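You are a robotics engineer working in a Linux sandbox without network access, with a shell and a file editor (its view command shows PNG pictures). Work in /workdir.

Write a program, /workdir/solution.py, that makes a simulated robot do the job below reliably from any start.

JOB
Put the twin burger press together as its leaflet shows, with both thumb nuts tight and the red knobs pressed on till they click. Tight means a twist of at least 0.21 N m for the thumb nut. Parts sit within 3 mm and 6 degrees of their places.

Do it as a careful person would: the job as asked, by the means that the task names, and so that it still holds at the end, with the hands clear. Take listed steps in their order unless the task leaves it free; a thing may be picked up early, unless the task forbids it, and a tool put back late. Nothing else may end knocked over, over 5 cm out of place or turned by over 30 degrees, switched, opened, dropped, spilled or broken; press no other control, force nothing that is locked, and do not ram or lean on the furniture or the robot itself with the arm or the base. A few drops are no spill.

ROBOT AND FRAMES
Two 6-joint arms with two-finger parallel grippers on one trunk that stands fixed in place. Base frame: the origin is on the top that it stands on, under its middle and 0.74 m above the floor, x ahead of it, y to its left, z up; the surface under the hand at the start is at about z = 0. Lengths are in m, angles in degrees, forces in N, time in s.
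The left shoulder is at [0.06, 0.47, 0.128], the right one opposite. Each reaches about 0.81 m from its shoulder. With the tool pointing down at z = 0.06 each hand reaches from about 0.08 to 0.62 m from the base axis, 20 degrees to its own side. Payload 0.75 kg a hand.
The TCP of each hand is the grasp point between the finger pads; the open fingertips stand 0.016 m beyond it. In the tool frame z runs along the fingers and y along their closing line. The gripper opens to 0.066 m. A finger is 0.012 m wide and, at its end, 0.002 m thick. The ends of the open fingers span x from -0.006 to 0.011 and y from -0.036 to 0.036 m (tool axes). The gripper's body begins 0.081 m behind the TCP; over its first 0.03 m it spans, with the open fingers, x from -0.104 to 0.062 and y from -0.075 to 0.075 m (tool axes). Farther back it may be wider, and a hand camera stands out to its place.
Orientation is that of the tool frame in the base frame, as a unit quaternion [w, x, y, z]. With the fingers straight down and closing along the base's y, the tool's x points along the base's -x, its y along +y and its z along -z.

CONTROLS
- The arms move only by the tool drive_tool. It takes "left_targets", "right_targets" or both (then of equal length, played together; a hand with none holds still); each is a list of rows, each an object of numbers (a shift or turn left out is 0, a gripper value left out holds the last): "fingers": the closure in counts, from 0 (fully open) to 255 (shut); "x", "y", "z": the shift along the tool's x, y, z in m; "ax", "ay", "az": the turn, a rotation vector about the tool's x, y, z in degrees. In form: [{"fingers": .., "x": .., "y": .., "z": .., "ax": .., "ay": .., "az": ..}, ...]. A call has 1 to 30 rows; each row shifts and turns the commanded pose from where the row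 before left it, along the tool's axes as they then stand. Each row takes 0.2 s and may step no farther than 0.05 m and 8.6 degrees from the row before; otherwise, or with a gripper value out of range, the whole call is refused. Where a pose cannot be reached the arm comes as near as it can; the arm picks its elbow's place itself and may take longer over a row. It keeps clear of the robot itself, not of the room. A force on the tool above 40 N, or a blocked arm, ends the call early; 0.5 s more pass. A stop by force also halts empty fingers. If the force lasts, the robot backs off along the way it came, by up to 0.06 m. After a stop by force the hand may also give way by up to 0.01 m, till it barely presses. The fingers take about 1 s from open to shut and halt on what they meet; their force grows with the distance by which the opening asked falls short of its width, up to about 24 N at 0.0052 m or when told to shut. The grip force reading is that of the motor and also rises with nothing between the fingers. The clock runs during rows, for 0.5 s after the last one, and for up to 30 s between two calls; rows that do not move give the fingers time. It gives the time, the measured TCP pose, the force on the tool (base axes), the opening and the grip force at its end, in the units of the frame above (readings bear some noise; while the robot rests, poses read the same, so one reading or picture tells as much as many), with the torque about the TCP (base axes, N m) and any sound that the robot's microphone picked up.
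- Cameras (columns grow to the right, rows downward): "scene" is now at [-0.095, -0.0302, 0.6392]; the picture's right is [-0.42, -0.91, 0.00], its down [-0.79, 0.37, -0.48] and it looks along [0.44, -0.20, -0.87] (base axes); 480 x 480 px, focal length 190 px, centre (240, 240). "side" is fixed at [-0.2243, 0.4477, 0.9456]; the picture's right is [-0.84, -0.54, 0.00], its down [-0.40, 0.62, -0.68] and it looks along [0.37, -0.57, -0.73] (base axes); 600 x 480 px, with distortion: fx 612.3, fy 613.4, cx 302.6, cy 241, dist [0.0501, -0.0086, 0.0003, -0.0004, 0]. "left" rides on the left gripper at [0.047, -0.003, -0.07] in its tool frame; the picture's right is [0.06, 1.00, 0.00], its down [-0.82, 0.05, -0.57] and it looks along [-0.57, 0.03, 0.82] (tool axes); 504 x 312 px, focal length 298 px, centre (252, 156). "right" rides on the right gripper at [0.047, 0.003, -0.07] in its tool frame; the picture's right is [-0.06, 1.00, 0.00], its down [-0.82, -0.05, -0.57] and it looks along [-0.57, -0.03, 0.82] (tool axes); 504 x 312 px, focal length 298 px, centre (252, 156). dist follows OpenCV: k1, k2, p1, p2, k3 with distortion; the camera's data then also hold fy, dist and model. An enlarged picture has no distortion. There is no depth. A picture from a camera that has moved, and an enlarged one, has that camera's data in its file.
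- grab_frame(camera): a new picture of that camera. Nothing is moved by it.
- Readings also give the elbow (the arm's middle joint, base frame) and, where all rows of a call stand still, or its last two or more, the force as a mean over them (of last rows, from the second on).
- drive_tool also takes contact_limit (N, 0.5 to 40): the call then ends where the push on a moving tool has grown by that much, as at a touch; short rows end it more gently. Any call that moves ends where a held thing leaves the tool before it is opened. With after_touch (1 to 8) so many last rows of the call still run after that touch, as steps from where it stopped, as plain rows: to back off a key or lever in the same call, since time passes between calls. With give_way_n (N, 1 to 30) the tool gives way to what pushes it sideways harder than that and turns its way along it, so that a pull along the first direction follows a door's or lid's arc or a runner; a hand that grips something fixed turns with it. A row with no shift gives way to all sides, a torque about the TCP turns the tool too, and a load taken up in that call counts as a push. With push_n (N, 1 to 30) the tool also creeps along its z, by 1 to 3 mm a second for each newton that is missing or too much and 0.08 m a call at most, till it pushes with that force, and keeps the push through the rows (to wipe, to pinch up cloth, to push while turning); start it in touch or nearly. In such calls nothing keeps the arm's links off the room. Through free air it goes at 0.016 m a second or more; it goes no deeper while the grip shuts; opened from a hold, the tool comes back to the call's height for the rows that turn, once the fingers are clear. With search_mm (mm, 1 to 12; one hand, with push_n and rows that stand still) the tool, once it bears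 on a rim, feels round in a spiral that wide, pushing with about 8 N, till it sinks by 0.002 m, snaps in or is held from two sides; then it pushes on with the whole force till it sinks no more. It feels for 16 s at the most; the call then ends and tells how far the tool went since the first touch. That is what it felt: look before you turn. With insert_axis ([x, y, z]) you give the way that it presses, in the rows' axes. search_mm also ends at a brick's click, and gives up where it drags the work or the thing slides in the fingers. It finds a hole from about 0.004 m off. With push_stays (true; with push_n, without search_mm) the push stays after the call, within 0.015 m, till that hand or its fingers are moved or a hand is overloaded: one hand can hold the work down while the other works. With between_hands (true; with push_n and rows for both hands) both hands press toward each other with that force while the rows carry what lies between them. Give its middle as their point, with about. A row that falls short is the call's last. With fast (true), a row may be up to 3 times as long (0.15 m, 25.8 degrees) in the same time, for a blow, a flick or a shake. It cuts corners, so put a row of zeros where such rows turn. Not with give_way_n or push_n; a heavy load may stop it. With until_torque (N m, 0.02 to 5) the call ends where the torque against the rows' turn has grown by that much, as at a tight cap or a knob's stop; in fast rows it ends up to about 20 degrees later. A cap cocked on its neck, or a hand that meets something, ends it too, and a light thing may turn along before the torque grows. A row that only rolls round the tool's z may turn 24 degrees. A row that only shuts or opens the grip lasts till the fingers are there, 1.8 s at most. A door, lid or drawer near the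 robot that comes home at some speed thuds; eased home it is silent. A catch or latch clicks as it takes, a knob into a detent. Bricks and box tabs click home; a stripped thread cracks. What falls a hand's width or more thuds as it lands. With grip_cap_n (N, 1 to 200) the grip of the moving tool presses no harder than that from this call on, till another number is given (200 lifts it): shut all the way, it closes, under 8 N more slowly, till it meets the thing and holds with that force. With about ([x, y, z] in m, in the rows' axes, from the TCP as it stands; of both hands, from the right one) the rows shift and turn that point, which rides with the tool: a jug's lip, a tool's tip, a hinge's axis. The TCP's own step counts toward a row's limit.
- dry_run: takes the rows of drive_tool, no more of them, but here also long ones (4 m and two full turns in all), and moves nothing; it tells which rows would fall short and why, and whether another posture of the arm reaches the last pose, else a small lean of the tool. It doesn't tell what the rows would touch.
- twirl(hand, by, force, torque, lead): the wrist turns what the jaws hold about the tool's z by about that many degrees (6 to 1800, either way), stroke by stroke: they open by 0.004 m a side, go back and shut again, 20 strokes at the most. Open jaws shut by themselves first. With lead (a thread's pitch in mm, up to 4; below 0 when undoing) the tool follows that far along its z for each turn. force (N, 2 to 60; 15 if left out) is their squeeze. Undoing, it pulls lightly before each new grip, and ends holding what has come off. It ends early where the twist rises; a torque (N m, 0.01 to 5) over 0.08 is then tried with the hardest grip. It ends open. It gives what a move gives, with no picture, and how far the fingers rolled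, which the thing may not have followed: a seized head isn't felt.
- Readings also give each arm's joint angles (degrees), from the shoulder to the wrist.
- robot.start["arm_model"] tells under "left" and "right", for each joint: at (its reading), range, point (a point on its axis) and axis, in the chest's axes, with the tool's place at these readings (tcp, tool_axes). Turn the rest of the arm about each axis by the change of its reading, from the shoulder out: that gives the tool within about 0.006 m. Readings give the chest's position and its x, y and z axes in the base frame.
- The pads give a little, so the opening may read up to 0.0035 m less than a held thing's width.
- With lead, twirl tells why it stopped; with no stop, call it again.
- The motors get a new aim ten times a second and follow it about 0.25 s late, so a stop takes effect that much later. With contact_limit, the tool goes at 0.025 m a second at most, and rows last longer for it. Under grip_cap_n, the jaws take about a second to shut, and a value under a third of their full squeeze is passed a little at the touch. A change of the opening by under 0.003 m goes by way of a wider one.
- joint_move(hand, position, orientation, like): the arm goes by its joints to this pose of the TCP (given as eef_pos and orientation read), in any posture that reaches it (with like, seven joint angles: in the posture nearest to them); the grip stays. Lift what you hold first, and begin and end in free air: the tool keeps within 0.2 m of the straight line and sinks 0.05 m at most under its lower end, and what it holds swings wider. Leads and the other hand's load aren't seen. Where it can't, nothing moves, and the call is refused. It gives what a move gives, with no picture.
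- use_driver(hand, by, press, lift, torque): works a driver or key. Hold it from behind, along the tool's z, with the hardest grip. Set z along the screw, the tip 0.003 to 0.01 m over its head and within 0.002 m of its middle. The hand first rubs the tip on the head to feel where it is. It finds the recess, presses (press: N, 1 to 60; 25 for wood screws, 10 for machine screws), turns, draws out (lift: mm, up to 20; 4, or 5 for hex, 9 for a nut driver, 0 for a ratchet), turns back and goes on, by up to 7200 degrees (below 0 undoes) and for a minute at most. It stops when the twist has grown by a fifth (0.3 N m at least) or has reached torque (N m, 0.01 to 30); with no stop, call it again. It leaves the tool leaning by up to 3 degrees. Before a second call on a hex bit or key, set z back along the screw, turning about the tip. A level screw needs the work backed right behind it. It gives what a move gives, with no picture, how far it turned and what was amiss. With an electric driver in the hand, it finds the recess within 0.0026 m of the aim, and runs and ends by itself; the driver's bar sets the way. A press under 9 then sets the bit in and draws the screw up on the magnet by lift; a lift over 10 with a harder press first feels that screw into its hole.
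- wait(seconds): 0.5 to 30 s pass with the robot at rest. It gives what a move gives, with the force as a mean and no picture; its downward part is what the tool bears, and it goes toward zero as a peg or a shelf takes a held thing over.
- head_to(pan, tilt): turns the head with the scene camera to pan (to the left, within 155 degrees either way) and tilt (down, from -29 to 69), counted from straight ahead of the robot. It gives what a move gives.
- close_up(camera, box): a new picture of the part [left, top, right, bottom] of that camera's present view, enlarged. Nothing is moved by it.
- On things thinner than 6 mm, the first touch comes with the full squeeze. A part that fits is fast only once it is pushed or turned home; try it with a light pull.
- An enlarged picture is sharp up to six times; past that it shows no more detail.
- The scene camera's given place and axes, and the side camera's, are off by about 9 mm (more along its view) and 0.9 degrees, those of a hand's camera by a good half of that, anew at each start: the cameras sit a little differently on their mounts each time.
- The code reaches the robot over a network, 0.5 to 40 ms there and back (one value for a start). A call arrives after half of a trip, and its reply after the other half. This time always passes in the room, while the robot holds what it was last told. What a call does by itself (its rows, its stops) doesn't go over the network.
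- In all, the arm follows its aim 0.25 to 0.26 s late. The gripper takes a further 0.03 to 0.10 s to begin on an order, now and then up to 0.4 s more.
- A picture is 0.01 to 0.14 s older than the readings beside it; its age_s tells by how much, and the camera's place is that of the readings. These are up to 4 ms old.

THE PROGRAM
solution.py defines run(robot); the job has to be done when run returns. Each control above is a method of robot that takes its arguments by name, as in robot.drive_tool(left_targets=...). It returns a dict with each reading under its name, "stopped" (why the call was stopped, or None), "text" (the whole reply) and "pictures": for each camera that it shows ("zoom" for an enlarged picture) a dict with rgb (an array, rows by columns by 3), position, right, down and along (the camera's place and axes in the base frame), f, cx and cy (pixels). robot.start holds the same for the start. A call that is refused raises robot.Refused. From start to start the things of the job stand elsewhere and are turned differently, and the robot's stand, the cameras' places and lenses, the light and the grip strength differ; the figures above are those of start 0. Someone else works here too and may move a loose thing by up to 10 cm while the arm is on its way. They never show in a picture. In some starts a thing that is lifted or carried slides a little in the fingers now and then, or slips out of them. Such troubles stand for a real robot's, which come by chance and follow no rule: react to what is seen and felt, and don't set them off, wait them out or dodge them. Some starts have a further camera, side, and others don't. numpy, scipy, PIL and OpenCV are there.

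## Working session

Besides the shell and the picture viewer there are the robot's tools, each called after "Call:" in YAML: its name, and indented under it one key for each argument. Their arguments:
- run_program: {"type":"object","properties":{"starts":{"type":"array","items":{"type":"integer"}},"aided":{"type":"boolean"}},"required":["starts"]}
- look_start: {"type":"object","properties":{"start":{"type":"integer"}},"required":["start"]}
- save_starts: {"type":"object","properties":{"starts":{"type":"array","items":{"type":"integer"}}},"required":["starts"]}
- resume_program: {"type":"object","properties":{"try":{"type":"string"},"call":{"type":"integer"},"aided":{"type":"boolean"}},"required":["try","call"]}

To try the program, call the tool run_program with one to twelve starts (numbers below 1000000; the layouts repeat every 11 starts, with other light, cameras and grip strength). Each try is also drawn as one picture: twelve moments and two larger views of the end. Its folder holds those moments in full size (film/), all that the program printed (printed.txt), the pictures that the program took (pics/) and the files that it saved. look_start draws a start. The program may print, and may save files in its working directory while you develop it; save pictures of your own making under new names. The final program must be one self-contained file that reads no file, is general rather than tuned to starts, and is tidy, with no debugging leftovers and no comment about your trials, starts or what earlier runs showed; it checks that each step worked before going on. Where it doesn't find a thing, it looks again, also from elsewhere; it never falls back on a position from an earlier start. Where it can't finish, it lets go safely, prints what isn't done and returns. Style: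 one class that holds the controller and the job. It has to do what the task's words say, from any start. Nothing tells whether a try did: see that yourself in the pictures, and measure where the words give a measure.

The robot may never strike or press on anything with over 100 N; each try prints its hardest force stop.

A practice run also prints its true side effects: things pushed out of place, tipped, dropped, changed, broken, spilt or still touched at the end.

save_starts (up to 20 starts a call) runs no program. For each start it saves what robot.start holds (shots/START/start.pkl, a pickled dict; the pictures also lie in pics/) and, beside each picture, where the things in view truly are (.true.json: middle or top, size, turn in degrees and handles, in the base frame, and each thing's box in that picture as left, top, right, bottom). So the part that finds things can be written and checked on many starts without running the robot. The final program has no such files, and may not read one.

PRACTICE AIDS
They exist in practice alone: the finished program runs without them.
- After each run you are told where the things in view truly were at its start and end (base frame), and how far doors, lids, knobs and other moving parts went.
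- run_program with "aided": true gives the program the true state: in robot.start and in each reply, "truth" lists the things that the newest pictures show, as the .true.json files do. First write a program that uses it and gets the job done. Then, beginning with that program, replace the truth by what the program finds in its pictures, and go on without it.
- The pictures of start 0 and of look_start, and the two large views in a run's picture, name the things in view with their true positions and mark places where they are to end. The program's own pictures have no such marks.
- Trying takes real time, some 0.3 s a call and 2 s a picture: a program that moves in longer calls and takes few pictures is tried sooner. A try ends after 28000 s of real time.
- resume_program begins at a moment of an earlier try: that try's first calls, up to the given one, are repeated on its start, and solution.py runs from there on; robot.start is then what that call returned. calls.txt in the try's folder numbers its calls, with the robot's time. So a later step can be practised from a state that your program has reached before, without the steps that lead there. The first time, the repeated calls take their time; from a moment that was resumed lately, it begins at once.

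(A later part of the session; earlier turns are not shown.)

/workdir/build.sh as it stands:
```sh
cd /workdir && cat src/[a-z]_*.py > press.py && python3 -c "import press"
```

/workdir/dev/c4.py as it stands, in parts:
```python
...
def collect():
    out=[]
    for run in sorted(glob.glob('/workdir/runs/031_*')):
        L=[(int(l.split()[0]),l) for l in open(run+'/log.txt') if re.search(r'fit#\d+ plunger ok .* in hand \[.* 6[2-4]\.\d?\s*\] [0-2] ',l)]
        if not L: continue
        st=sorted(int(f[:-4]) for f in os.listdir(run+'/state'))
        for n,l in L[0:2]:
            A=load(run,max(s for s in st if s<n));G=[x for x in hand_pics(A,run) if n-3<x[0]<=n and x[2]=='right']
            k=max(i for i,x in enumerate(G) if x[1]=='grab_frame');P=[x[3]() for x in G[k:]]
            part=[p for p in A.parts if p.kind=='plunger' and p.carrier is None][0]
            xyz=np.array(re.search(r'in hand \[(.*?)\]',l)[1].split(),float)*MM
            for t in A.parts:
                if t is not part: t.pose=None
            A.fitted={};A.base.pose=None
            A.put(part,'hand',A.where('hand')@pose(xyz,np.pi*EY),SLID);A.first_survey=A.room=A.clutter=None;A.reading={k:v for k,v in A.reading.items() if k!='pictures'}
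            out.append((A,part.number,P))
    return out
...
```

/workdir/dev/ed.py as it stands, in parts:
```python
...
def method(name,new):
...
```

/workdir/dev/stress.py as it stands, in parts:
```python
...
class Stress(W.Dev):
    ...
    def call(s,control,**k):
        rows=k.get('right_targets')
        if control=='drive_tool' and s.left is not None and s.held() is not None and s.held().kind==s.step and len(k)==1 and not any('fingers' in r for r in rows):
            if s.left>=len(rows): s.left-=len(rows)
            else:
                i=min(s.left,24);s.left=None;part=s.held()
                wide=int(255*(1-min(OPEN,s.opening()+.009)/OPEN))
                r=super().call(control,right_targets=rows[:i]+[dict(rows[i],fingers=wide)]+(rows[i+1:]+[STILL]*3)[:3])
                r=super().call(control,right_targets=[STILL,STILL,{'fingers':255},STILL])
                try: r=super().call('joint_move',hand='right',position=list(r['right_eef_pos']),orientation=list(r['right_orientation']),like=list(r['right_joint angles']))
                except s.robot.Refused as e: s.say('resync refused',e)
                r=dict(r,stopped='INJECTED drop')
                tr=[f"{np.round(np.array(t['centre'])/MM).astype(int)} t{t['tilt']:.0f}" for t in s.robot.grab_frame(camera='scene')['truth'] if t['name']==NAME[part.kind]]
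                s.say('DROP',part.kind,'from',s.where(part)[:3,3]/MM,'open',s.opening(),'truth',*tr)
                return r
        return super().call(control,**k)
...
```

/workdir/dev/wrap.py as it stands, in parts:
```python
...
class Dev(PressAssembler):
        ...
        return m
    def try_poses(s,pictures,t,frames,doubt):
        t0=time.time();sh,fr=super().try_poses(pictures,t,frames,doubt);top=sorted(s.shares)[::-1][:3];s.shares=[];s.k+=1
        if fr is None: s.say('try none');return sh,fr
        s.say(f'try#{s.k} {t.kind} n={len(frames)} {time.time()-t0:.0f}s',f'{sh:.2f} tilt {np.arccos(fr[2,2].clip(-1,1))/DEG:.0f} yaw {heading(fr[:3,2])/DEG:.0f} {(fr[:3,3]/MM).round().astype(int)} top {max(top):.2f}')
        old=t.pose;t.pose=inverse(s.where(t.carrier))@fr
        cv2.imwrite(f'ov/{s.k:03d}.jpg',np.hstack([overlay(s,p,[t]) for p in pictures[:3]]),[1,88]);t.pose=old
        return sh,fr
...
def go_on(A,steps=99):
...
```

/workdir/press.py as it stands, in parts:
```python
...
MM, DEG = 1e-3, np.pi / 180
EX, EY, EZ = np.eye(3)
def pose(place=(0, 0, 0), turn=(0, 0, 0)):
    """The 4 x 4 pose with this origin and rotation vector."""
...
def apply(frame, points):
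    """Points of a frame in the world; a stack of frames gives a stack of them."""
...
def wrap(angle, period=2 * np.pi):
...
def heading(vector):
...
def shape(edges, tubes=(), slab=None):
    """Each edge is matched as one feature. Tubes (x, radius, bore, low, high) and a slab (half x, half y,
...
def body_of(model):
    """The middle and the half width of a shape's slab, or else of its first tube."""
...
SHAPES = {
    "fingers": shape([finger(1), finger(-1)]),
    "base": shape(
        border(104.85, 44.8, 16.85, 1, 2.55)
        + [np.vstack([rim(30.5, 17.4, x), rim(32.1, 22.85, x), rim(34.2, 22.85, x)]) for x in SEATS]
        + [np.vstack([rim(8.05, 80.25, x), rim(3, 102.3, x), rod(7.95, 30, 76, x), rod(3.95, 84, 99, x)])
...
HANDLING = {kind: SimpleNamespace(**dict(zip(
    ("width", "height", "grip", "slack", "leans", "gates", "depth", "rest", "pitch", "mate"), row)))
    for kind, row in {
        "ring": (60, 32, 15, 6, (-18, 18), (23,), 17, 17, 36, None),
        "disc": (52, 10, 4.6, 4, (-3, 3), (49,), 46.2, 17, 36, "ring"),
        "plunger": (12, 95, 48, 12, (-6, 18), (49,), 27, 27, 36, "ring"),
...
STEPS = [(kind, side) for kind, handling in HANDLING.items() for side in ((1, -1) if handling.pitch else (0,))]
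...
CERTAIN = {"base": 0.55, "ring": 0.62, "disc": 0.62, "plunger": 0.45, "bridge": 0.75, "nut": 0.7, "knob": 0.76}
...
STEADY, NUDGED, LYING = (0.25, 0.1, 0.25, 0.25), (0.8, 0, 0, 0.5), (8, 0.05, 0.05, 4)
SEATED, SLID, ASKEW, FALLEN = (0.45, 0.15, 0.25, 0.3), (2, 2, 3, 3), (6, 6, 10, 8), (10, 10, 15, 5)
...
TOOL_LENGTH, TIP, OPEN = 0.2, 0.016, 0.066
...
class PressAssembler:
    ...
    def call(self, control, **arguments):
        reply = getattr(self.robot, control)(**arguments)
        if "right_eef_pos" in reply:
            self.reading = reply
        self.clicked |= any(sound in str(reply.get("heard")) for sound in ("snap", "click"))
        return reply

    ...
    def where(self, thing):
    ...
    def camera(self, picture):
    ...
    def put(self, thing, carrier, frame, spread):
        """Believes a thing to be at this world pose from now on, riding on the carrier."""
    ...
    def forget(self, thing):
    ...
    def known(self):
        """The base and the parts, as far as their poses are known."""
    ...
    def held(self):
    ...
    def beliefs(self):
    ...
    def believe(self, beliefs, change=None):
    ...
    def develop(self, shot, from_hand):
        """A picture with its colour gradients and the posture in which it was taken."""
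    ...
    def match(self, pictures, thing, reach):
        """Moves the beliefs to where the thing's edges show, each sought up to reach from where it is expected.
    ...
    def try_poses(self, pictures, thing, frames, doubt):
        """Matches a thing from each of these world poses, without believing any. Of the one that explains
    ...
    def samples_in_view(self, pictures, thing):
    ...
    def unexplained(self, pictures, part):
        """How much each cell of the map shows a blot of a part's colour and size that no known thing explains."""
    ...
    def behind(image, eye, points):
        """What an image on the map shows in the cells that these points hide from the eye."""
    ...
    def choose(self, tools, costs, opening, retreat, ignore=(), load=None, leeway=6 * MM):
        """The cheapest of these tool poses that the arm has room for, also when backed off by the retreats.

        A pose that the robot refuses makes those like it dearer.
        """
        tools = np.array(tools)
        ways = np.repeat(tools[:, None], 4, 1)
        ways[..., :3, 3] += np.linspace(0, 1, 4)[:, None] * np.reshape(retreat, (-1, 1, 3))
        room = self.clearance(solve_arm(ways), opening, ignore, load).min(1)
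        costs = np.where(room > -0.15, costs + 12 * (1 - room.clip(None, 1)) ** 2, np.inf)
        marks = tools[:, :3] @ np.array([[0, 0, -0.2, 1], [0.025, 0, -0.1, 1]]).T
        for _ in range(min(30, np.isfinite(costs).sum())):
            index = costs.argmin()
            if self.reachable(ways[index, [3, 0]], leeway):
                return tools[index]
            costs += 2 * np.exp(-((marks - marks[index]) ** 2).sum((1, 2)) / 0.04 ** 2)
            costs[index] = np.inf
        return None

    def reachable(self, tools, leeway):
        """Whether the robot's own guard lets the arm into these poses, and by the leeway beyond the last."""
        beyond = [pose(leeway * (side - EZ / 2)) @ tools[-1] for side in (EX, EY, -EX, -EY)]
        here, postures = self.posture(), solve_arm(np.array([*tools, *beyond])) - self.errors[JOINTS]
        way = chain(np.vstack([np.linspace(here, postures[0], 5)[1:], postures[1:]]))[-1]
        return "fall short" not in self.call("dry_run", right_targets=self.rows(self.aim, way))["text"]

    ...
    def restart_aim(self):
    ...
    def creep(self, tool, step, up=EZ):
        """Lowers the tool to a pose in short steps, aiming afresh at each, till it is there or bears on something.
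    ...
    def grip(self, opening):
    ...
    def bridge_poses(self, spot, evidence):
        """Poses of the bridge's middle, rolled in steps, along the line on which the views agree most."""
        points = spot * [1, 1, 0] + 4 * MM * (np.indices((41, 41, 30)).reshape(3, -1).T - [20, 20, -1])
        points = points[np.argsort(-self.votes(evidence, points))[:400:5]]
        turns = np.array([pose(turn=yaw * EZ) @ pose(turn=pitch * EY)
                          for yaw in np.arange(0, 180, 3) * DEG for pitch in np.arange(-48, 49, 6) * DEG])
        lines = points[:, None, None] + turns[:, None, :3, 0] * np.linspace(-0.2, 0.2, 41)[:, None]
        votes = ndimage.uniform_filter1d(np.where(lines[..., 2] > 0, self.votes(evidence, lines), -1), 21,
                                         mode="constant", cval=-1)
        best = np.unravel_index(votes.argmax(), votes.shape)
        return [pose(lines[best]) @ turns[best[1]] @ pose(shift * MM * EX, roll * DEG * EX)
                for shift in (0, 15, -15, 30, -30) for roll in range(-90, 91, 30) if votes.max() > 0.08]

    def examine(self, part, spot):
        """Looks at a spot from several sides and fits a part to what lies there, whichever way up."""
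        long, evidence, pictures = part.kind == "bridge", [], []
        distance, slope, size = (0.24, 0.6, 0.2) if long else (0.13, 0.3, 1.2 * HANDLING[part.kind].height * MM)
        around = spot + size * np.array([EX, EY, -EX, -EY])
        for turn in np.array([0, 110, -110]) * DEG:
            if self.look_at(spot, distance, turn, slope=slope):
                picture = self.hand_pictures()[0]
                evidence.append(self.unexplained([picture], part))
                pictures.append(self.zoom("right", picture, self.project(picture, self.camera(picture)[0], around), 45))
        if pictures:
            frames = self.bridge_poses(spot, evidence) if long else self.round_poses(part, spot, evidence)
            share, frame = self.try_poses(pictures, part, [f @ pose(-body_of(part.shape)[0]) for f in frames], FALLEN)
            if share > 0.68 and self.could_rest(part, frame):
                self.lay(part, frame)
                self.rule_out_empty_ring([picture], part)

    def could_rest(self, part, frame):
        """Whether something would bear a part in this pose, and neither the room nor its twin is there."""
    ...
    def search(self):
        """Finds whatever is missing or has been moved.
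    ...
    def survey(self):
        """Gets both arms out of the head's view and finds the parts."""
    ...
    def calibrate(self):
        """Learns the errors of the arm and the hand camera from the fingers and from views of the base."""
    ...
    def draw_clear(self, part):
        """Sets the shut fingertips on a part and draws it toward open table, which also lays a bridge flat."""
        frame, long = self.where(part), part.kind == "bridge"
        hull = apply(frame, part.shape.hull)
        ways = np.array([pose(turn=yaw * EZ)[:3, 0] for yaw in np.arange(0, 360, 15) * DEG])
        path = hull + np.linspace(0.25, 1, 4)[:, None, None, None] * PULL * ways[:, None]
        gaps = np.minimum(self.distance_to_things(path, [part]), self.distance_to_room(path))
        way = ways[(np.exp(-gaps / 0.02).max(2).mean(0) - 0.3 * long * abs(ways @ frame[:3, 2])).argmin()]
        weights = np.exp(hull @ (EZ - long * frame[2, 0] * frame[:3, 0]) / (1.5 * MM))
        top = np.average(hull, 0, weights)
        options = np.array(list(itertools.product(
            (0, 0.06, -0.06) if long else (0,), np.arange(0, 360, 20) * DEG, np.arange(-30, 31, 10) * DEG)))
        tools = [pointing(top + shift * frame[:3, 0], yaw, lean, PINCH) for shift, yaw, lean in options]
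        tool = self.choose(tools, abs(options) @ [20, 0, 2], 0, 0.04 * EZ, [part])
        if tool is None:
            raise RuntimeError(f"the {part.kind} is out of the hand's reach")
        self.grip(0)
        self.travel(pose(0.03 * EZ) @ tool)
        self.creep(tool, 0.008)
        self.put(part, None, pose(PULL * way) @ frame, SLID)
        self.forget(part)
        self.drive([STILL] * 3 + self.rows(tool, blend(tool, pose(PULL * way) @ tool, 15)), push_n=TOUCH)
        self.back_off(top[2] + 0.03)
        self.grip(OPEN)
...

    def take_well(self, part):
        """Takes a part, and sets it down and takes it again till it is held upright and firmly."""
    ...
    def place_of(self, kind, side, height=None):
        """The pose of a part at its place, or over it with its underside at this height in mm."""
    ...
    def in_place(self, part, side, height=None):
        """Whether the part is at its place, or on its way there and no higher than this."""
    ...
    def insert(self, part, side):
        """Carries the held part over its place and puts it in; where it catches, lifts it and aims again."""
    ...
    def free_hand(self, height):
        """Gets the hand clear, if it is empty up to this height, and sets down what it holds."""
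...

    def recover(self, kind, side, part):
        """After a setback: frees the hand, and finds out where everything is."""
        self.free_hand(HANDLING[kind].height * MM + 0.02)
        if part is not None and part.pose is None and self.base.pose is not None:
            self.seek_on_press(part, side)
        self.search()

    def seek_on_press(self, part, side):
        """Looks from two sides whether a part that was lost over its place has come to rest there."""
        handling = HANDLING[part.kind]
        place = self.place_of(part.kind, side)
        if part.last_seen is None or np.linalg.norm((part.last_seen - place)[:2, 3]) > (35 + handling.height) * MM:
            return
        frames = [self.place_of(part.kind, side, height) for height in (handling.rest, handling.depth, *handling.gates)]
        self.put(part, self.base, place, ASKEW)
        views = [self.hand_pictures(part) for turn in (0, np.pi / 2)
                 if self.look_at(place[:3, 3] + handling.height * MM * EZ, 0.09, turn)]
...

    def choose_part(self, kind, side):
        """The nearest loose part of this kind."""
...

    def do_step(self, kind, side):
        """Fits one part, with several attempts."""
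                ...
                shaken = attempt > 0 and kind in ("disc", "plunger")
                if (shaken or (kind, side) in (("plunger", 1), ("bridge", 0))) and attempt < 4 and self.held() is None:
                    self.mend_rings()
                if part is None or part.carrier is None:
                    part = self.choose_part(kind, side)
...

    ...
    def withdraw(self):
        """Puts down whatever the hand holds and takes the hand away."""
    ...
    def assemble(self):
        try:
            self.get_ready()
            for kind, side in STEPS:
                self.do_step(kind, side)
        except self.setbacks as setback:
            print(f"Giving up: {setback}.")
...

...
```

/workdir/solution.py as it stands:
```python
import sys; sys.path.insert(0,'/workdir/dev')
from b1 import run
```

```bash
cd /workdir && cat > dev/bo.py <<'E'
"""offline: bridge examine on dumped views"""
import sys,glob,pickle,time; sys.path[:0]=['/workdir','/workdir/dev']
from press import *
import wrap as W
def load(f):
    st,spot,t=pickle.load(open(f,'rb'))
    A=PressAssembler.__new__(PressAssembler);A.__dict__.update(st)
    for th in A.things: th.shape=SHAPES[th.kind]
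    pics=[]
    for p in A.wide:
        q=A.develop(dict(rgb=p.rgb,position=p.given[:3,3],right=p.given[:3,0],down=p.given[:3,1],along=p.given[:3,2],f=p.focal,cx=p.centre[0]+.5,cy=p.centre[1]+.5),True)
        q.joints,q.opening=p.joints,p.opening;pics.append(q)
    return A,pics,spot,t
if __name__=='__main__':
  for f in sys.argv[1:]:
    A,pics,spot,t=load(f);part=A.parts[0];t0=time.time()
    ev=[A.unexplained([p],part) for p in pics]
    fr=A.bridge_poses(spot,ev);t1=time.time()
    tr=t and f"truth {(np.array(t[0]['centre'])/MM).astype(int)} y{t[0]['yaw']%180:.0f} t{t[0]['tilt']}"
    if not fr: print(f[5:],'none',tr);continue
    sh,F=A.try_poses(pics,part,[x@pose(-.005*EZ) for x in fr],FALLEN)
    d=lambda F:f"{(apply(F,.005*EZ)/MM).astype(int)} y{heading(F[:3,0])/DEG%180:.0f} p{np.arcsin(F[2,0])/DEG:.0f}"
    if F is None: print(f[5:],'nofit',tr);continue
    part.pose=F;n=A.samples_in_view(pics,part)
    print(f[5:8],f[-7:-4],'spot',(spot/MM).astype(int),'line',d(fr[3]@pose(-.005*EZ)),'fit',d(F),f'{sh:.2f} n{n}',A.could_rest(part,F),tr,f'{t1-t0:.0f}s')
E
python3 dev/bo.py runs/05[45]*/ex_*.pkl
```

```text
054 450 spot [ 233 -114   12] line [ 232 -114    4] y168 p0 fit [ 232 -115    4] y169 p0 0.98 n696 True truth [ 235 -113    5] y168 t180 2s
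054 488 spot [249 -76  12] line [251 -77   4] y168 p0 fit [248 -77   4] y168 p-0 0.96 n693 True [] 2s
054 541 spot [218 -46  12] line [218 -49   4] y165 p0 fit [217 -48   3] y165 p0 0.84 n695 True truth [221 -45   5] y164 t180 3s
054 600 spot [199 -92  11] line [199 -95   4] y165 p0 fit [198 -94   4] y165 p-0 0.97 n696 True truth [202 -91   5] y164 t180 2s
054 663 spot [ 298 -151   11] line [ 416 -130   75] y159 p48 fit [ 416 -126   80] y146 p48 0.16 n74 True truth [ 223 -160   86] y6 t138 2s
054 679 spot [ 237 -132   11] line [ 189 -212   78] y126 p48 fit [ 166 -210   99] y119 p49 0.32 n221 False truth [ 223 -160   86] y6 t138 2s
054 694 spot [  54 -154   11] line [ -5 -71  77] y123 p-48 fit [  6 -90 104] y114 p-50 0.41 n589 False truth [ 223 -160   86] y6 t138 2s
054 717 spot [ 194 -111   11] line [ 149 -188   85] y21 p48 fit [ 180 -193   82] y21 p44 0.61 n418 True truth [ 223 -160   86] y6 t138 4s
055 443 spot [282 -60  12] line [284 -62   4] y30 p0 fit [281 -62   4] y29 p-0 0.96 n696 True truth [284 -60   5] y28 t0 2s
055 503 spot [235 -90  12] line [235 -93   4] y171 p0 fit [234 -92   4] y171 p-0 0.98 n696 True truth [237 -89   5] y170 t0 2s
055 562 spot [218 -98  12] line [217 -99   4] y162 p0 fit [ 216 -100    4] y162 p0 0.95 n692 True truth [221 -97   5] y161 t0 2s
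055 654 spot [ 180 -237   11] line [ 164 -232   50] y54 p30 fit [ 169 -220   41] y56 p18 0.97 n658 True truth [ 171 -217   40] y55 t155 2s
```

```bash
cd /workdir && python3 - <<'E'
import sys; sys.path.insert(0,'dev')
from bo import *
A,pics,spot,t=load('runs/054_start15/ex_679.pkl');part=A.parts[0]
rows=[]
for p in pics:
    sc,eye=A.unexplained([p],part)
    cam=A.camera(p)[0]
    u,v=np.meshgrid(np.arange(504),np.arange(312))
    d=np.dstack([(u-p.centre[0])/p.focal,(v-p.centre[1])/p.focal,np.ones_like(u)])@cam[:3,:3].T
    pts=cam[:3,3]+d*(0.01-cam[2,3])/d[...,2:]
    s=A.behind(sc,eye,pts)
    im=np.dstack([np.clip(-s*600,0,255),np.clip(s*600,0,255),0*s]).astype(np.uint8)
    rows.append(np.vstack([p.rgb[...,::-1],im]))
cv2.imwrite('tmp/a.png',cv2.resize(np.hstack(rows),None,fx=.8,fy=.8))
E
```

```text
(no output)
```

View /workdir/tmp/a.png

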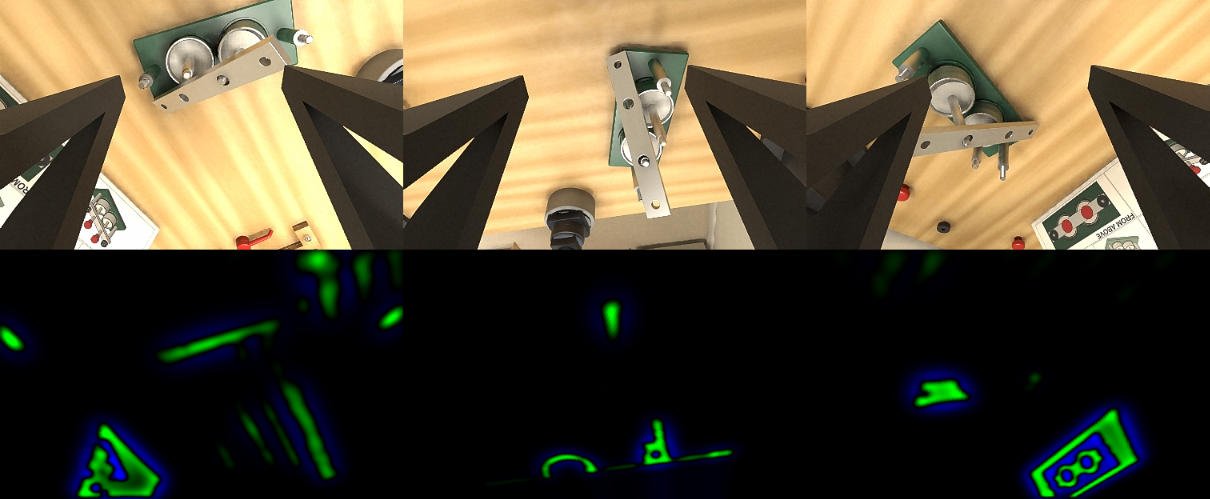

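```bash
cd /workdir && python3 - <<'E'
import sys; sys.path.insert(0,'dev'); from ed import *
method('try_poses','''
    def try_poses(self, pictures, thing, frames, doubt, fewest=0):
        """Matches a thing from each of these world poses, without believing any. Of the one that explains
        most edges, and has more than the fewest samples in view, gives the share that shows and its pose."""
        start, prior, results = self.beliefs(), self.covariance, []
        reach = (2.5 + 2 * doubt[0] + doubt[2] * DEG * HANDLING[thing.kind].height) * MM
        for frame in frames:
            self.covariance = 0 * prior
            self.put(thing, thing.carrier, frame, doubt)
            share, frame = self.match(pictures, thing, reach)[0], self.where(thing)
            count = self.samples_in_view(pictures, thing)
            if count > fewest and apply(frame, thing.shape.hull)[:, 2].min() > -5 * MM:
                results.append(((share - 0.6) * count, share, frame))
        self.covariance = prior
        self.believe(start)
        return max(results, key=lambda result: result[0], default=(0, 0, None))[1:]
''')
sub('''            share, frame = self.try_poses(pictures, part, [f @ pose(-body_of(part.shape)[0]) for f in frames], FALLEN)
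            if share > 0.68 and''','''            frames = [frame @ pose(-body_of(part.shape)[0]) for frame in frames]
            share, frame = self.try_poses(pictures, part, frames, FALLEN, long * len(part.shape.edges))
            if share > (CERTAIN["bridge"] if long else 0.68) and''')
sub("points = spot * [1, 1, 0] + 4 * MM * (np.indices((41, 41, 30)).reshape(3, -1).T - [20, 20, -1])","points = spot * [1, 1, 0] + 4 * MM * (np.indices((51, 51, 30)).reshape(3, -1).T - [25, 25, -1])")
s=open('dev/wrap.py').read().replace("def try_poses(s,pictures,t,frames,doubt):","def try_poses(s,pictures,t,frames,*a):").replace("super().try_poses(pictures,t,frames,doubt)","super().try_poses(pictures,t,frames,*a)");open('dev/wrap.py','w').write(s)
E
sh build.sh; sed -n 401,425p runs/049_start77/calls.txt | tr '\n' ';'
cat > dev/b2.py <<'E'
import sys; sys.path[:0]=['/workdir','/workdir/dev']
import wrap as W, numpy as np
from press import *
def job(A):
    A.restart_aim();A.grip(OPEN);A.survey()
    if A.base.pose is None: A.put(A.base,None,pose([.265,-.21,0],np.pi/2*EZ),LYING)
    for st in STEPS[:6]:
        part=[p for p in A.parts if p.kind==st[0]][st[1]<0]
        A.put(part,A.base,A.place_of(*st),SEATED);A.fitted[st]=part
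    A.calibrate()
    b=A.parts[0];A.put(b,None,pose([.18,-.22,.15]),SLID);A.forget(b)
    A.search();W.go_on(A,1)
def run(robot): W.run(robot,job)
E
printf "import sys; sys.path.insert(0,'/workdir/dev')\nfrom b2 import run\n" > solution.py
```

```text
401 480.2 s drive_tool;402 482.1 s drive_tool;403 482.1 s grab_frame;404 482.2 s close_up;405 482.6 s dry_run;406 485.5 s drive_tool;407 485.5 s grab_frame;408 485.5 s close_up;409 487.4 s drive_tool;410 489.1 s drive_tool;411 490.8 s drive_tool;412 492.5 s drive_tool;413 493.8 s drive_tool;414 494.9 s drive_tool;415 496.1 s drive_tool;416 498.0 s drive_tool;417 499.1 s drive_tool;418 499.1 s dry_run;419 505.8 s drive_tool;420 509.9 s drive_tool;421 509.9 s grab_frame;422 510.0 s close_up;423 512.6 s drive_tool;424 512.6 s grab_frame;425 513.8 s drive_tool;
```

```bash
cd /workdir && sed -n 426,475p runs/049_start77/calls.txt | sed 's/ s / /; s/drive_tool/d/; s/close_up/z/; s/grab_frame/g/; s/dry_run/dry/' | tr '\n' ';'
```

```text
426 515.5 d;427 516.6 d;428 517.8 d;429 518.9 d;430 520.6 d;431 522.3 d;432 523.6 d;433 525.1 d;434 527.0 d;435 527.0 g;436 527.1 dry;437 531.4 d;438 532.7 d;439 533.9 d;440 535.4 d;441 536.9 d;442 541.3 d;443 541.3 z;444 541.6 z;445 541.6 z;446 541.6 z;447 541.6 z;448 541.7 z;449 541.7 z;450 543.6 dry;451 547.8 d;452 547.8 g;453 547.9 z;454 547.9 z;455 549.2 d;456 549.3 dry;457 552.1 d;458 552.1 g;459 553.5 d;460 554.4 d;461 555.9 d;462 556.8 d;463 561.6 d;464 561.6 z;465 562.0 z;466 562.0 z;467 562.1 z;468 562.1 z;469 562.1 z;470 562.2 z;471 564.4 dry;472 568.5 d;473 568.5 g;474 568.5 z;475 568.5 z;
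```

Call:
resume_program:
  try: "049_start77"
  call: 442

```text
start 77: the program ran to its end; ended at 720 s after 125 calls; force stops 0; side effects: none; picture: runs/056_start77/film.png
truly, at the start (base frame, m): press base middle [0.265, -0.21, 0.051], turned -90.0 degrees; press bridge middle [0.089, -0.279, 0.005], turned -180.0 degrees; mould ring middle [0.319, 0.08, 0.016], turned -7.0 degrees; mould disc middle [0.33, -0.006, 0.005], turned 10.0 degrees; press plunger middle [0.136, -0.077, 0.047], turned 132.0 degrees; mould ring middle [0.159, 0.114, 0.016], turned -7.0 degrees; mould disc middle [0.109, -0.2, 0.005], turned -34.0 degrees; press plunger middle [0.235, -0.411, 0.047], turned -27.0 degrees; thumb nut middle [0.318, -0.45, 0.008], turned -168.0 degrees; push knob middle [0.382, -0.3, 0.013], turned -65.0 degrees; thumb nut middle [0.036, -0.345, 0.008], turned -17.0 degrees; push knob middle [0.403, -0.405, 0.013], turned 122.0 degrees; mustard jar middle [0.29, 0.565, 0.053], turned -93.0 degrees; pump stand middle [0.283, 0.41, 0.02], turned -90.0 degrees; sauce pump leaflet middle [0.599, 0.41, 0.133], turned -90.0 degrees; pump barrel middle [0.369, 0.265, 0.067], turned 90.0 degrees
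truly, at the end (base frame, m): press base middle [0.265, -0.21, 0.051], turned -90.0 degrees; press bridge middle [0.265, -0.21, 0.085], turned -90.0 degrees; mould ring middle [0.265, -0.174, 0.033], turned -115.0 degrees; mould disc middle [0.265, -0.246, 0.022], turned -10.0 degrees; press plunger middle [0.265, -0.174, 0.074], turned -19.0 degrees; mould ring middle [0.265, -0.246, 0.033], turned -35.0 degrees; mould disc middle [0.266, -0.174, 0.022], turned 95.0 degrees; press plunger middle [0.265, -0.247, 0.074], turned 23.0 degrees; thumb nut middle [0.318, -0.45, 0.008], turned -168.0 degrees; push knob middle [0.382, -0.3, 0.013], turned -65.0 degrees; thumb nut middle [0.036, -0.345, 0.008], turned -17.0 degrees; push knob middle [0.403, -0.405, 0.013], turned 122.0 degrees; pump stand middle [0.283, 0.41, 0.02], turned -90.0 degrees; sauce pump leaflet middle [0.599, 0.41, 0.133], turned -90.0 degrees; pump barrel middle [0.369, 0.265, 0.067], turned 90.0 degrees; pump barrel middle [0.321, 0.265, 0.067], turned 90.0 degrees
```

```bash
cd /workdir && dev/S 056_start77 | grep -E "try#|LAY|>>|!!|CALL" | tail -14; cat dev/L >/dev/null; grep -E "DROP|!!|LAY|try#" runs/048_start1[2-4]/log.txt runs/048_start18/log.txt | sed -E 's/runs\/048_start//; s/\/log.txt//; s/ +/ /g; s/\[ /[/g' | grep -v INJECTED | awk -F: '{c[$1]++; if(c[$1]<0) print}' ; for r in runs/048_*; do echo "$(basename $r): $(tail -1 $r/printed.txt)"; done
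```

```text
 1 542.2 >> survey
 10 544.8 >> calibrate
 49 597.3 >> examine bridge
 62 624.3 try#19 bridge n=35 10s 1.00 tilt 6 yaw 176 [132 -217 8] top 1.00
 62 624.3 LAY bridge [132.2 -216.9 8.] tilt 6 yaw 176
 62 624.3 >> do_step bridge 0
 68 640.9 >> take bridge
 83 659.9 >> insert bridge 0
 120 709.3 >> withdraw
048_start11: The press is put together.
048_start12: The press is put together.
048_start13: Not fitted: knob, knob.
048_start14: The press is put together.
048_start15: The press is put together.
048_start16: Not fitted: knob.
048_start17: The press is put together.
048_start18: Not fitted: disc, plunger, plunger, bridge, nut, nut, knob, knob.
```

```bash
cd /workdir && for r in 13 16 18; do echo "== $r"; grep -v "INJECTED" runs/048_start$r/printed.txt | uniq -c | cut -c1-110; grep DROP runs/048_start$r/log.txt | tail -2 | sed -E 's/ +/ /g' | cut -c1-140; grep -E "LAY" runs/048_start$r/log.txt | tail -2 | sed -E 's/ +/ /g'; done
```

```text
== 13
      8 Setback with a knob: there is no way to take the knob.
      1 Giving up: the knob could not be fitted.
      1 Not fitted: knob, knob.
 733 858.0 DROP nut from [ 347.9 -284.5 111.2] open 0.0 truth [ 328 -115 97] t0 [ 484 -200 8] t180
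1105 1430.8 DROP knob from [ 235.3 -289.3 64.8] open 0.0 truth [ 164 -408 14] t62 [ 326 -507 13] t0
 922 1183.7 LAY nut [ 383.5 -396.7 2.6] tilt 1 yaw 60
1130 1462.2 LAY knob [ 165.9 -415.3 7.7] tilt 61 yaw 114
== 16
      1 Setback with a knob: the arm stopped: stopped in row 9 (right hand): the held thing left the tool; the
      7 Setback with a knob: the knob is not where it was.
      1 Giving up: the knob could not be fitted.
      1 Not fitted: knob.
 160 187.3 DROP disc from [ 188.5 -207.4 58.9] open 0.0 truth [195 71 5] t0 [ 188 -212 22] t0
 816 1003.5 DROP knob from [ 257.3 -218. 120.2] open 0.0308 truth [ 187 -215 125] t0 [ 259 -223 126] t2
 294 346.6 LAY plunger [ 37.1 -210.9 -0.9] tilt 0 yaw 151
 732 908.1 LAY knob [ 319.1 -514.4 0. ] tilt 0 yaw 82
== 18
      1 Setback with a ring: the ring is not where it was.
      1 Setback with a disc: the arm stopped: stopped in row 14 (right hand): the held thing left the tool; th
      7 Setback with a disc: no disc is to be seen.
      1 Giving up: the disc could not be fitted.
      1 Not fitted: disc, plunger, plunger, bridge, nut, nut, knob, knob.
 218 263.0 DROP disc from [ 236.2 -174.3 101.1] open 0.0 truth [ 242 -151 5] t0 [358 71 5] t0
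 307 373.5 DROP disc from [303.9 -48.4 25.2] open 0.0 truth [ 309 -214 22] t0 [313 -45 5] t0
```

```bash
cd /workdir && python3 - <<'E'
import sys; sys.path.insert(0,'dev'); from ed import *
method('recover','''
    def recover(self, kind, side, part):
        """After a setback: frees the hand, and finds out where everything is.

        A part that has fallen into its twin's empty place stays there.
        """
        self.free_hand(HANDLING[kind].height * MM + 0.02)
        if part is not None and part.pose is None and self.base.pose is not None:
            if np.linalg.norm((part.last_seen - self.place_of(kind, side))[:2, 3]) < (35 + HANDLING[kind].height) * MM:
                self.seek_on_press(part, side)
        self.search()
        if part is not None and part.pose is None and (kind, -side) not in self.fitted:
            self.seek_on_press(part, -side)
            if side and self.in_place(part, -side):
                self.fitted[kind, -side] = part
''')
sub('''        """Looks from two sides whether a part that was lost over its place has come to rest there."""
        handling = HANDLING[part.kind]
        place = self.place_of(part.kind, side)
        if part.last_seen is None or np.linalg.norm((part.last_seen - place)[:2, 3]) > (35 + handling.height) * MM:
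            return
''','''        """Looks from two sides whether a part that was lost has come to rest at its place."""
        handling, place = HANDLING[part.kind], self.place_of(part.kind, side)
''')
sub("if part is None or part.carrier is None:","if part is None or part.carrier is None or part is self.fitted.get((kind, -side)):")
sub('''            for kind, side in STEPS:
                self.do_step(kind, side)
''','''            for step in STEPS:
                if step not in self.fitted:
                    self.do_step(*step)
''')
E
sh build.sh; ls runs/048_start13/state runs/048_start18/state | tr '\n' ' '; grep -n -E "^[0-9]+ 143[0-9]\.[0-9] s" runs/048_start13/calls.txt | head -8 | tr '\n' ';'; grep -E "left the tool|>> do_step|DROP" runs/048_start18/log.txt | cut -c1-140 | sed -E 's/ +/ /g'
```

```text
runs/048_start13/state: 1081.pkl 140.pkl 188.pkl 228.pkl 305.pkl 39.pkl 437.pkl 538.pkl 588.pkl 708.pkl  runs/048_start18/state: 105.pkl 189.pkl 279.pkl 39.pkl 1108:1108 1430.1 s drive_tool;1109:1109 1430.8 s joint_move;1110:1110 1430.8 s grab_frame;1111:1111 1432.2 s drive_tool;1112:1112 1433.3 s drive_tool;1113:1113 1434.8 s drive_tool;1114:1114 1436.5 s drive_tool; 39 39.2 >> do_step ring 1
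 105 123.0 >> do_step ring -1
 129 156.1 DROP ring from [ 197.7 -213.9 77.4] open 0.0 truth [ 109 -191 16] t0 [ 309 -213 33] t0
 189 227.1 >> do_step disc 1
 218 263.0 DROP disc from [ 236.2 -174.3 101.1] open 0.0 truth [ 242 -151 5] t0 [358 71 5] t0
 279 335.7 >> do_step disc -1
 307 373.5 DROP disc from [303.9 -48.4 25.2] open 0.0 truth [ 309 -214 22] t0 [313 -45 5] t0
 347 417.7 CALL drive_tool {} heard: thud | stopped in row 14 (right hand): the held thing left the tool; the commanded pose is now the 
 347 417.7 !! insert the arm stopped: stopped in row 14 (right hand): the held thing left the tool; the commanded pose is now the measur
```

```bash
cd /workdir && python3 - <<'E'
import sys; sys.path.insert(0,'dev'); from ed import *
sub('''            for step in STEPS:
                if step not in self.fitted:
                    self.do_step(*step)
''','''            for kind in HANDLING:
                for step in self.steps_for(kind):
                    if step not in self.fitted:
                        self.do_step(*step)
''')
sub('''    def choose_part(self, kind, side):''','''    def steps_for(self, kind):
        """The steps for parts of one kind, the farther place first, so that none is carried over its fitted twin."""
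        frames = np.reshape([self.where(part) for part in self.known() if part.kind == kind], (-1, 4, 4))
        return sorted((step for step in STEPS if step[0] == kind),
                      key=lambda step: -np.linalg.norm((frames - self.place_of(*step))[:, :3, 3], axis=1).sum())

    def choose_part(self, kind, side):''')
sub('''                if (shaken or (kind, side) in (("plunger", 1), ("bridge", 0))) and attempt < 4 and self.held() is None:
''','''                due = kind in ("plunger", "bridge") and (kind, -side) not in self.fitted
                if (shaken or due) and attempt < 4 and self.held() is None:
''')
E
sh build.sh; cat > dev/b3.py <<'E'
import sys; sys.path[:0]=['/workdir','/workdir/dev']
import wrap as W, numpy as np
from press import *
def job(A):
    A.restart_aim()
    part=min((p for p in A.parts if p.kind=='knob'),key=lambda p:np.linalg.norm(A.where(p)[:2,3]-[.235,-.289]))
    A.forget(part);A.recover('knob',1,part)
    A.do_step('knob',1) if 0 else None
    for n in range(3):
        try: A.take_well(part);print('held');break
        except RuntimeError as e: print(e);A.recover('knob',1,part)
    A.withdraw()
def run(robot): W.run(robot,job,('048_start13',1081))
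E
printf "import sys; sys.path.insert(0,'/workdir/dev')\nfrom b3 import run\n" > solution.py
```

```text
(no output)
```

Call:
resume_program:
  try: "048_start13"
  call: 1110

```text
start 13: the program ran to its end; ended at 2457 s after 592 calls; force stops 0; side effects: none; picture: runs/057_start13/film.png
truly, at the start (base frame, m): press base middle [0.34, -0.202, 0.051], turned 96.0 degrees; press bridge middle [0.037, -0.3, 0.005], turned 86.0 degrees; mould ring middle [0.149, -0.043, 0.016], turned -151.0 degrees; mould disc middle [0.224, -0.186, 0.005], turned -105.0 degrees; press plunger middle [0.16, -0.573, 0.047], turned -58.0 degrees; mould ring middle [0.22, 0.054, 0.016], turned -176.0 degrees; mould disc middle [0.394, 0.007, 0.005], turned -170.0 degrees; press plunger middle [0.165, -0.402, 0.047], turned 108.0 degrees; thumb nut middle [0.486, -0.439, 0.008], turned -6.0 degrees; push knob middle [0.2, -0.334, 0.013], turned -147.0 degrees; thumb nut middle [0.39, -0.478, 0.008], turned -165.0 degrees; push knob middle [0.326, -0.507, 0.013], turned 119.0 degrees; mustard jar middle [0.34, 0.515, 0.053], turned -93.0 degrees; ketchup jar middle [0.24, 0.515, 0.053], turned -86.0 degrees; pump stand middle [0.333, 0.36, 0.02], turned -90.0 degrees; pump barrel middle [0.419, 0.215, 0.067], turned 90.0 degrees
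truly, at the end (base frame, m): press base middle [0.338, -0.203, 0.051], turned 96.0 degrees; press bridge middle [0.337, -0.203, 0.085], turned 96.0 degrees; mould ring middle [0.334, -0.166, 0.033], turned 18.0 degrees; mould disc middle [0.334, -0.168, 0.022], turned 86.0 degrees; press plunger middle [0.341, -0.239, 0.074], turned 47.0 degrees; mould ring middle [0.342, -0.239, 0.033], turned 166.0 degrees; mould disc middle [0.341, -0.238, 0.022], turned -173.0 degrees; press plunger middle [0.334, -0.167, 0.074], turned -5.0 degrees; thumb nut middle [0.328, -0.115, 0.097], turned -92.0 degrees; push knob middle [0.164, -0.408, 0.014], turned 156.0 degrees; thumb nut middle [0.347, -0.29, 0.097], turned 138.0 degrees; push knob middle [0.326, -0.507, 0.013], turned 119.0 degrees; mustard jar middle [0.34, 0.515, 0.053], turned -93.0 degrees; ketchup jar middle [0.24, 0.515, 0.053], turned -86.0 degrees; pump stand middle [0.333, 0.36, 0.02], turned -90.0 degrees; pump barrel middle [0.419, 0.215, 0.067], turned 90.0 degrees
the fingers get no good hold of the knob
the fingers get no good hold of the knob
the fingers get no good hold of the knob
```

```bash
cd /workdir; tail -1 runs/057_start13/log.txt | cut -c1-200; awk '/>> draw_clear/{f=1} f&&/>> search/{exit} f' runs/057_start13/log.txt | cut -c1-170 | sed -E 's/ +/ /g'; grep LAY runs/057_start13/log.txt | head -3; k=$(grep -m1 "try#" runs/057_start13/log.txt | sed -E 's/.*try#([0-9]+).*/\1/'); cp runs/057_start13/ov/$k.jpg tmp/a.jpg
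```

```text
1673 2456.7  errors [-1.  -0.2 -0.1  3.3  0.9  0.6] [-2.  -1.4 -7.7] wall 0.17750000000000465 real 1256.791589975357
1106 1463.4 >> draw_clear knob
1107 1463.4 choose q [ 26.7 -7.2 143.3 3.5 73.8 4.9] lean 30 room 1.02
1108 1488.6 grip 0 -> 0.0
1109 1494.5 CALL drive_tool {} right hand out of reach, approached as far as the arm can: row 26 (row 26: the arm would meet the robot's body; short by 0.007 m and 0.0 
1109 1494.5 move 23 to [ 171.1 -400.9 73.7] err [2. 1.7 6.4] lag 0.0 F [0. 0.9 1. ]
1110 1495.2 CALL drive_tool {} right hand out of reach, approached as far as the arm can: row 1 (row 1: the arm would meet the robot's body; short by 0.003 m and 0.0 de
1110 1495.2 move 5 to [ 171.1 -400.9 72.1] err [1.9 1.6 7.6] lag 0.0 F [-0.2 0.9 0.8]
1111 1496.0 CALL drive_tool {} right hand out of reach, approached as far as the arm can: row 1 (row 1: the arm would meet the robot's body; short by 0.003 m and 0.0 de
1111 1496.0 move 5 to [ 171.1 -400.9 71.7] err [1.8 1.5 7.9] lag 0.0 F [-0.8 0.1 1.1]
1112 1497.9 move 5 to [ 171.1 -400.9 71.6] err [1.4 1.1 7.7] lag 2.4 F [0.1 0.2 1.6]
1113 1499.2 CALL drive_tool {} right hand out of reach, approached as far as the arm can: row 4 (row 4: the arm would meet the robot's body; short by 0.004 m and 1.0 de
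1113 1499.2 move 5 to [ 171.1 -400.9 71.3] err [1.2 1. 7.8] lag 0.0 F [-0.6 -0.9 0.9]
1114 1499.9 CALL drive_tool {} right hand out of reach, approached as far as the arm can: row 1 (row 1: the arm would meet the robot's body; short by 0.003 m and 0.0 de
1114 1499.9 move 5 to [ 171.1 -400.9 71.1] err [1.1 0.9 8. ] lag 0.0 F [-0.8 0.1 2. ]
1115 1500.9 CALL drive_tool {} right hand out of reach, approached as far as the arm can: row 2 (row 2: the arm would meet the robot's body; short by 0.004 m and 1.0 de
1115 1500.9 move 5 to [ 171.1 -400.9 71.1] err [1. 0.9 7.9] lag 0.0 F [-0.6 0.2 0.8]
1116 1501.8 CALL drive_tool {} right hand out of reach, approached as far as the arm can: row 2 (row 2: the arm would meet the robot's body; short by 0.004 m and 1.0 de
1116 1501.8 move 5 to [ 171.1 -400.9 71. ] err [0.9 0.8 7.9] lag 0.0 F [0.4 0.5 1. ]
1117 1502.7 CALL drive_tool {} right hand out of reach, approached as far as the arm can: row 2 (row 2: the arm would meet the robot's body; short by 0.004 m and 1.0 de
1117 1502.7 move 5 to [ 171.1 -400.9 70.9] err [0.9 0.7 7.9] lag 0.0 F [-0.7 -0.3 1.8]
1118 1504.0 CALL drive_tool {} right hand out of reach, approached as far as the arm can: row 4 (row 4: the arm would meet the robot's body; short by 0.004 m and 1.0 de
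1118 1504.0 move 5 to [ 171.1 -400.9 70.8] err [0.8 0.8 8.1] lag 0.0 F [-0.7 0. 0.7]
1118 1504.0 FORGET knob
1119 1504.8 CALL drive_tool {'push_n': 5} right hand out of reach, approached as far as the arm can: row 1 (row 1: the arm would meet the robot's body; short by 0.0 m a
1119 1504.8 >> back_off 0.06135086867704808
1120 1506.3 move 3 to [ 171.7 -400.2 88.9] err [-1.2 -0.7 -2.5] lag 0.5 F [-0.5 -0.3 -2.5]
1121 1508.0 grip 66 -> 66.0
1106 1463.4     LAY knob [ 165.9 -415.4    8.4] tilt 61 yaw 114
1142 1534.4     LAY knob [ 165.8 -415.7    8.5] tilt 62 yaw 114
1179 1596.0     LAY knob [ 165.9 -415.6    8. ] tilt 62 yaw 114
```

View /workdir/tmp/a.jpg

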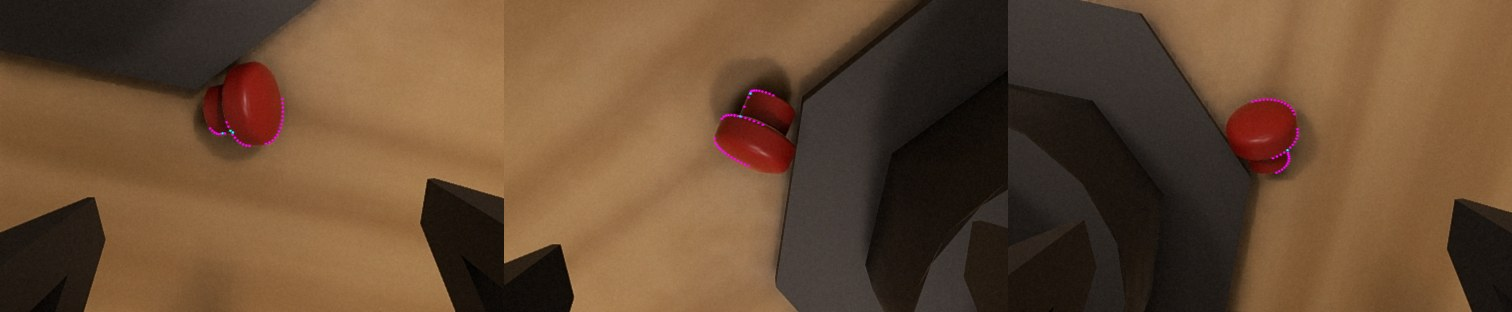

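```bash
cd /workdir && python3 - <<'E'
import sys; sys.path.insert(0,'dev'); from ed import *
sub("if self.reachable(ways[index, [3, 0]], leeway):","if self.reachable(ways[index, ::-1], leeway):")
sub('''        self.creep(tool, 0.008)
        self.put(part''','''        if self.creep(tool, 0.008) > 8 * MM:
            raise RuntimeError(f"the fingers do not get at the {part.kind}")
        self.put(part''')
s=open('dev/b3.py').read().replace("range(3)","range(1)").replace(";A.recover('knob',1,part)\n    A.with","\n    A.with");open('dev/b3.py','w').write(s)
E
sh build.sh; cat dev/b3.py | tail -7
```

```text
    A.forget(part);A.recover('knob',1,part)
    A.do_step('knob',1) if 0 else None
    for n in range(1):
        try: A.take_well(part);print('held');break
        except RuntimeError as e: print(e)
    A.withdraw()
def run(robot): W.run(robot,job,('048_start13',1081))
```

Call:
resume_program:
  try: "048_start13"
  call: 1110

```text
start 13: the program ran to its end; ended at 1503 s after 41 calls; force stops 0; side effects: none; picture: runs/058_start13/film.png
truly, at the start (base frame, m): press base middle [0.34, -0.202, 0.051], turned 96.0 degrees; press bridge middle [0.037, -0.3, 0.005], turned 86.0 degrees; mould ring middle [0.149, -0.043, 0.016], turned -151.0 degrees; mould disc middle [0.224, -0.186, 0.005], turned -105.0 degrees; press plunger middle [0.16, -0.573, 0.047], turned -58.0 degrees; mould ring middle [0.22, 0.054, 0.016], turned -176.0 degrees; mould disc middle [0.394, 0.007, 0.005], turned -170.0 degrees; press plunger middle [0.165, -0.402, 0.047], turned 108.0 degrees; thumb nut middle [0.486, -0.439, 0.008], turned -6.0 degrees; push knob middle [0.2, -0.334, 0.013], turned -147.0 degrees; thumb nut middle [0.39, -0.478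, 0.008], turned -165.0 degrees; push knob middle [0.326, -0.507, 0.013], turned 119.0 degrees; mustard jar middle [0.34, 0.515, 0.053], turned -93.0 degrees; ketchup jar middle [0.24, 0.515, 0.053], turned -86.0 degrees; pump stand middle [0.333, 0.36, 0.02], turned -90.0 degrees; pump barrel middle [0.419, 0.215, 0.067], turned 90.0 degrees
truly, at the end (base frame, m): press base middle [0.338, -0.203, 0.051], turned 96.0 degrees; press bridge middle [0.337, -0.203, 0.085], turned 96.0 degrees; mould ring middle [0.334, -0.166, 0.033], turned 18.0 degrees; press plunger middle [0.341, -0.239, 0.074], turned 47.0 degrees; mould ring middle [0.342, -0.239, 0.033], turned 166.0 degrees; press plunger middle [0.334, -0.167, 0.074], turned -5.0 degrees; thumb nut middle [0.328, -0.115, 0.097], turned -92.0 degrees; push knob middle [0.164, -0.408, 0.014], turned 156.0 degrees; thumb nut middle [0.347, -0.29, 0.097], turned 138.0 degrees; push knob middle [0.326, -0.507, 0.013], turned 119.0 degrees; mustard jar middle [0.34, 0.515, 0.053], turned -93.0 degrees; ketchup jar middle [0.24, 0.515, 0.053], turned -86.0 degrees; pump stand middle [0.333, 0.36, 0.02], turned -90.0 degrees; pump barrel middle [0.419, 0.215, 0.067], turned 90.0 degrees; pump barrel middle [0.371, 0.215, 0.067], turned 90.0 degrees; drip pan middle [0.216, 0.36, 0.008], turned -92.0 degrees
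the fingers do not get at the knob
```

```bash
cd /workdir && python3 - <<'E'
import pickle,sys
sys.path[:0]=['.']
from press import *
np.set_printoptions(suppress=True,precision=1,linewidth=200)
raw=pickle.load(open('runs/058_start13/raw.pkl','rb'))
for r in raw:
    if r[1]=='dry_run' and r[0]>1100: print(r[0],len(r[2]['right_targets']),r[3]['text'][:330].replace('\n',' | '))
    if r[1]=='drive_tool' and 1106<r[0]<1112: print(r[0],len(r[2]['right_targets']),r[3]['right_joint angles'],r[3]['right_eef_pos'],r[3]['text'][:260].split('\n')[0])
E
grep -E "choose|draw_clear" runs/058_start13/log.txt | tail -12 | cut -c1-120
```

```text
1102 11 every row is in reach
1107 11 every row is in reach
1108 2 [17.8, -48.7, 0.0, 135.3, 7.1, 92.4, 91.9] [0.1638, -0.4109, 0.1907] clock: 1478.9
1109 28 [28.3, -10.7, 0.0, 140.3, -0.5, 80.3, 4.9] [0.1794, -0.4078, 0.0697] clock: 1485.2
1110 7 [28.0, -10.3, 0.0, 140.4, -0.2, 80.0, 4.9] [0.1786, -0.4075, 0.0676] clock: 1487.1
1111 7 [27.9, -10.3, 0.0, 140.8, -0.2, 79.1, 4.6] [0.179, -0.4077, 0.0655] clock: 1489.0
1094 1440.2     choose q [ 29.4 -36.4 139.    2.5  87.1  14.4] lean 10 room 1.61
1098 1444.8     choose q [  22.9  -44.1  132.7    0.    91.4 -121.7] lean 0 room 1.93
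1102 1451.6     choose q [ 16.6 -48.5 134.7  10.   93.4  92.7] lean 10 room 2.03
1106 1462.5  choose None
1106 1462.5  choose None
1106 1462.5  choose None
1106 1462.5  >> draw_clear knob
1107 1462.5   choose q [ 26.7  -6.9 143.4   3.5  73.4   4.8] lean 30 room 1.03
1117 1493.4   !! draw_clear the fingers do not get at the knob
```

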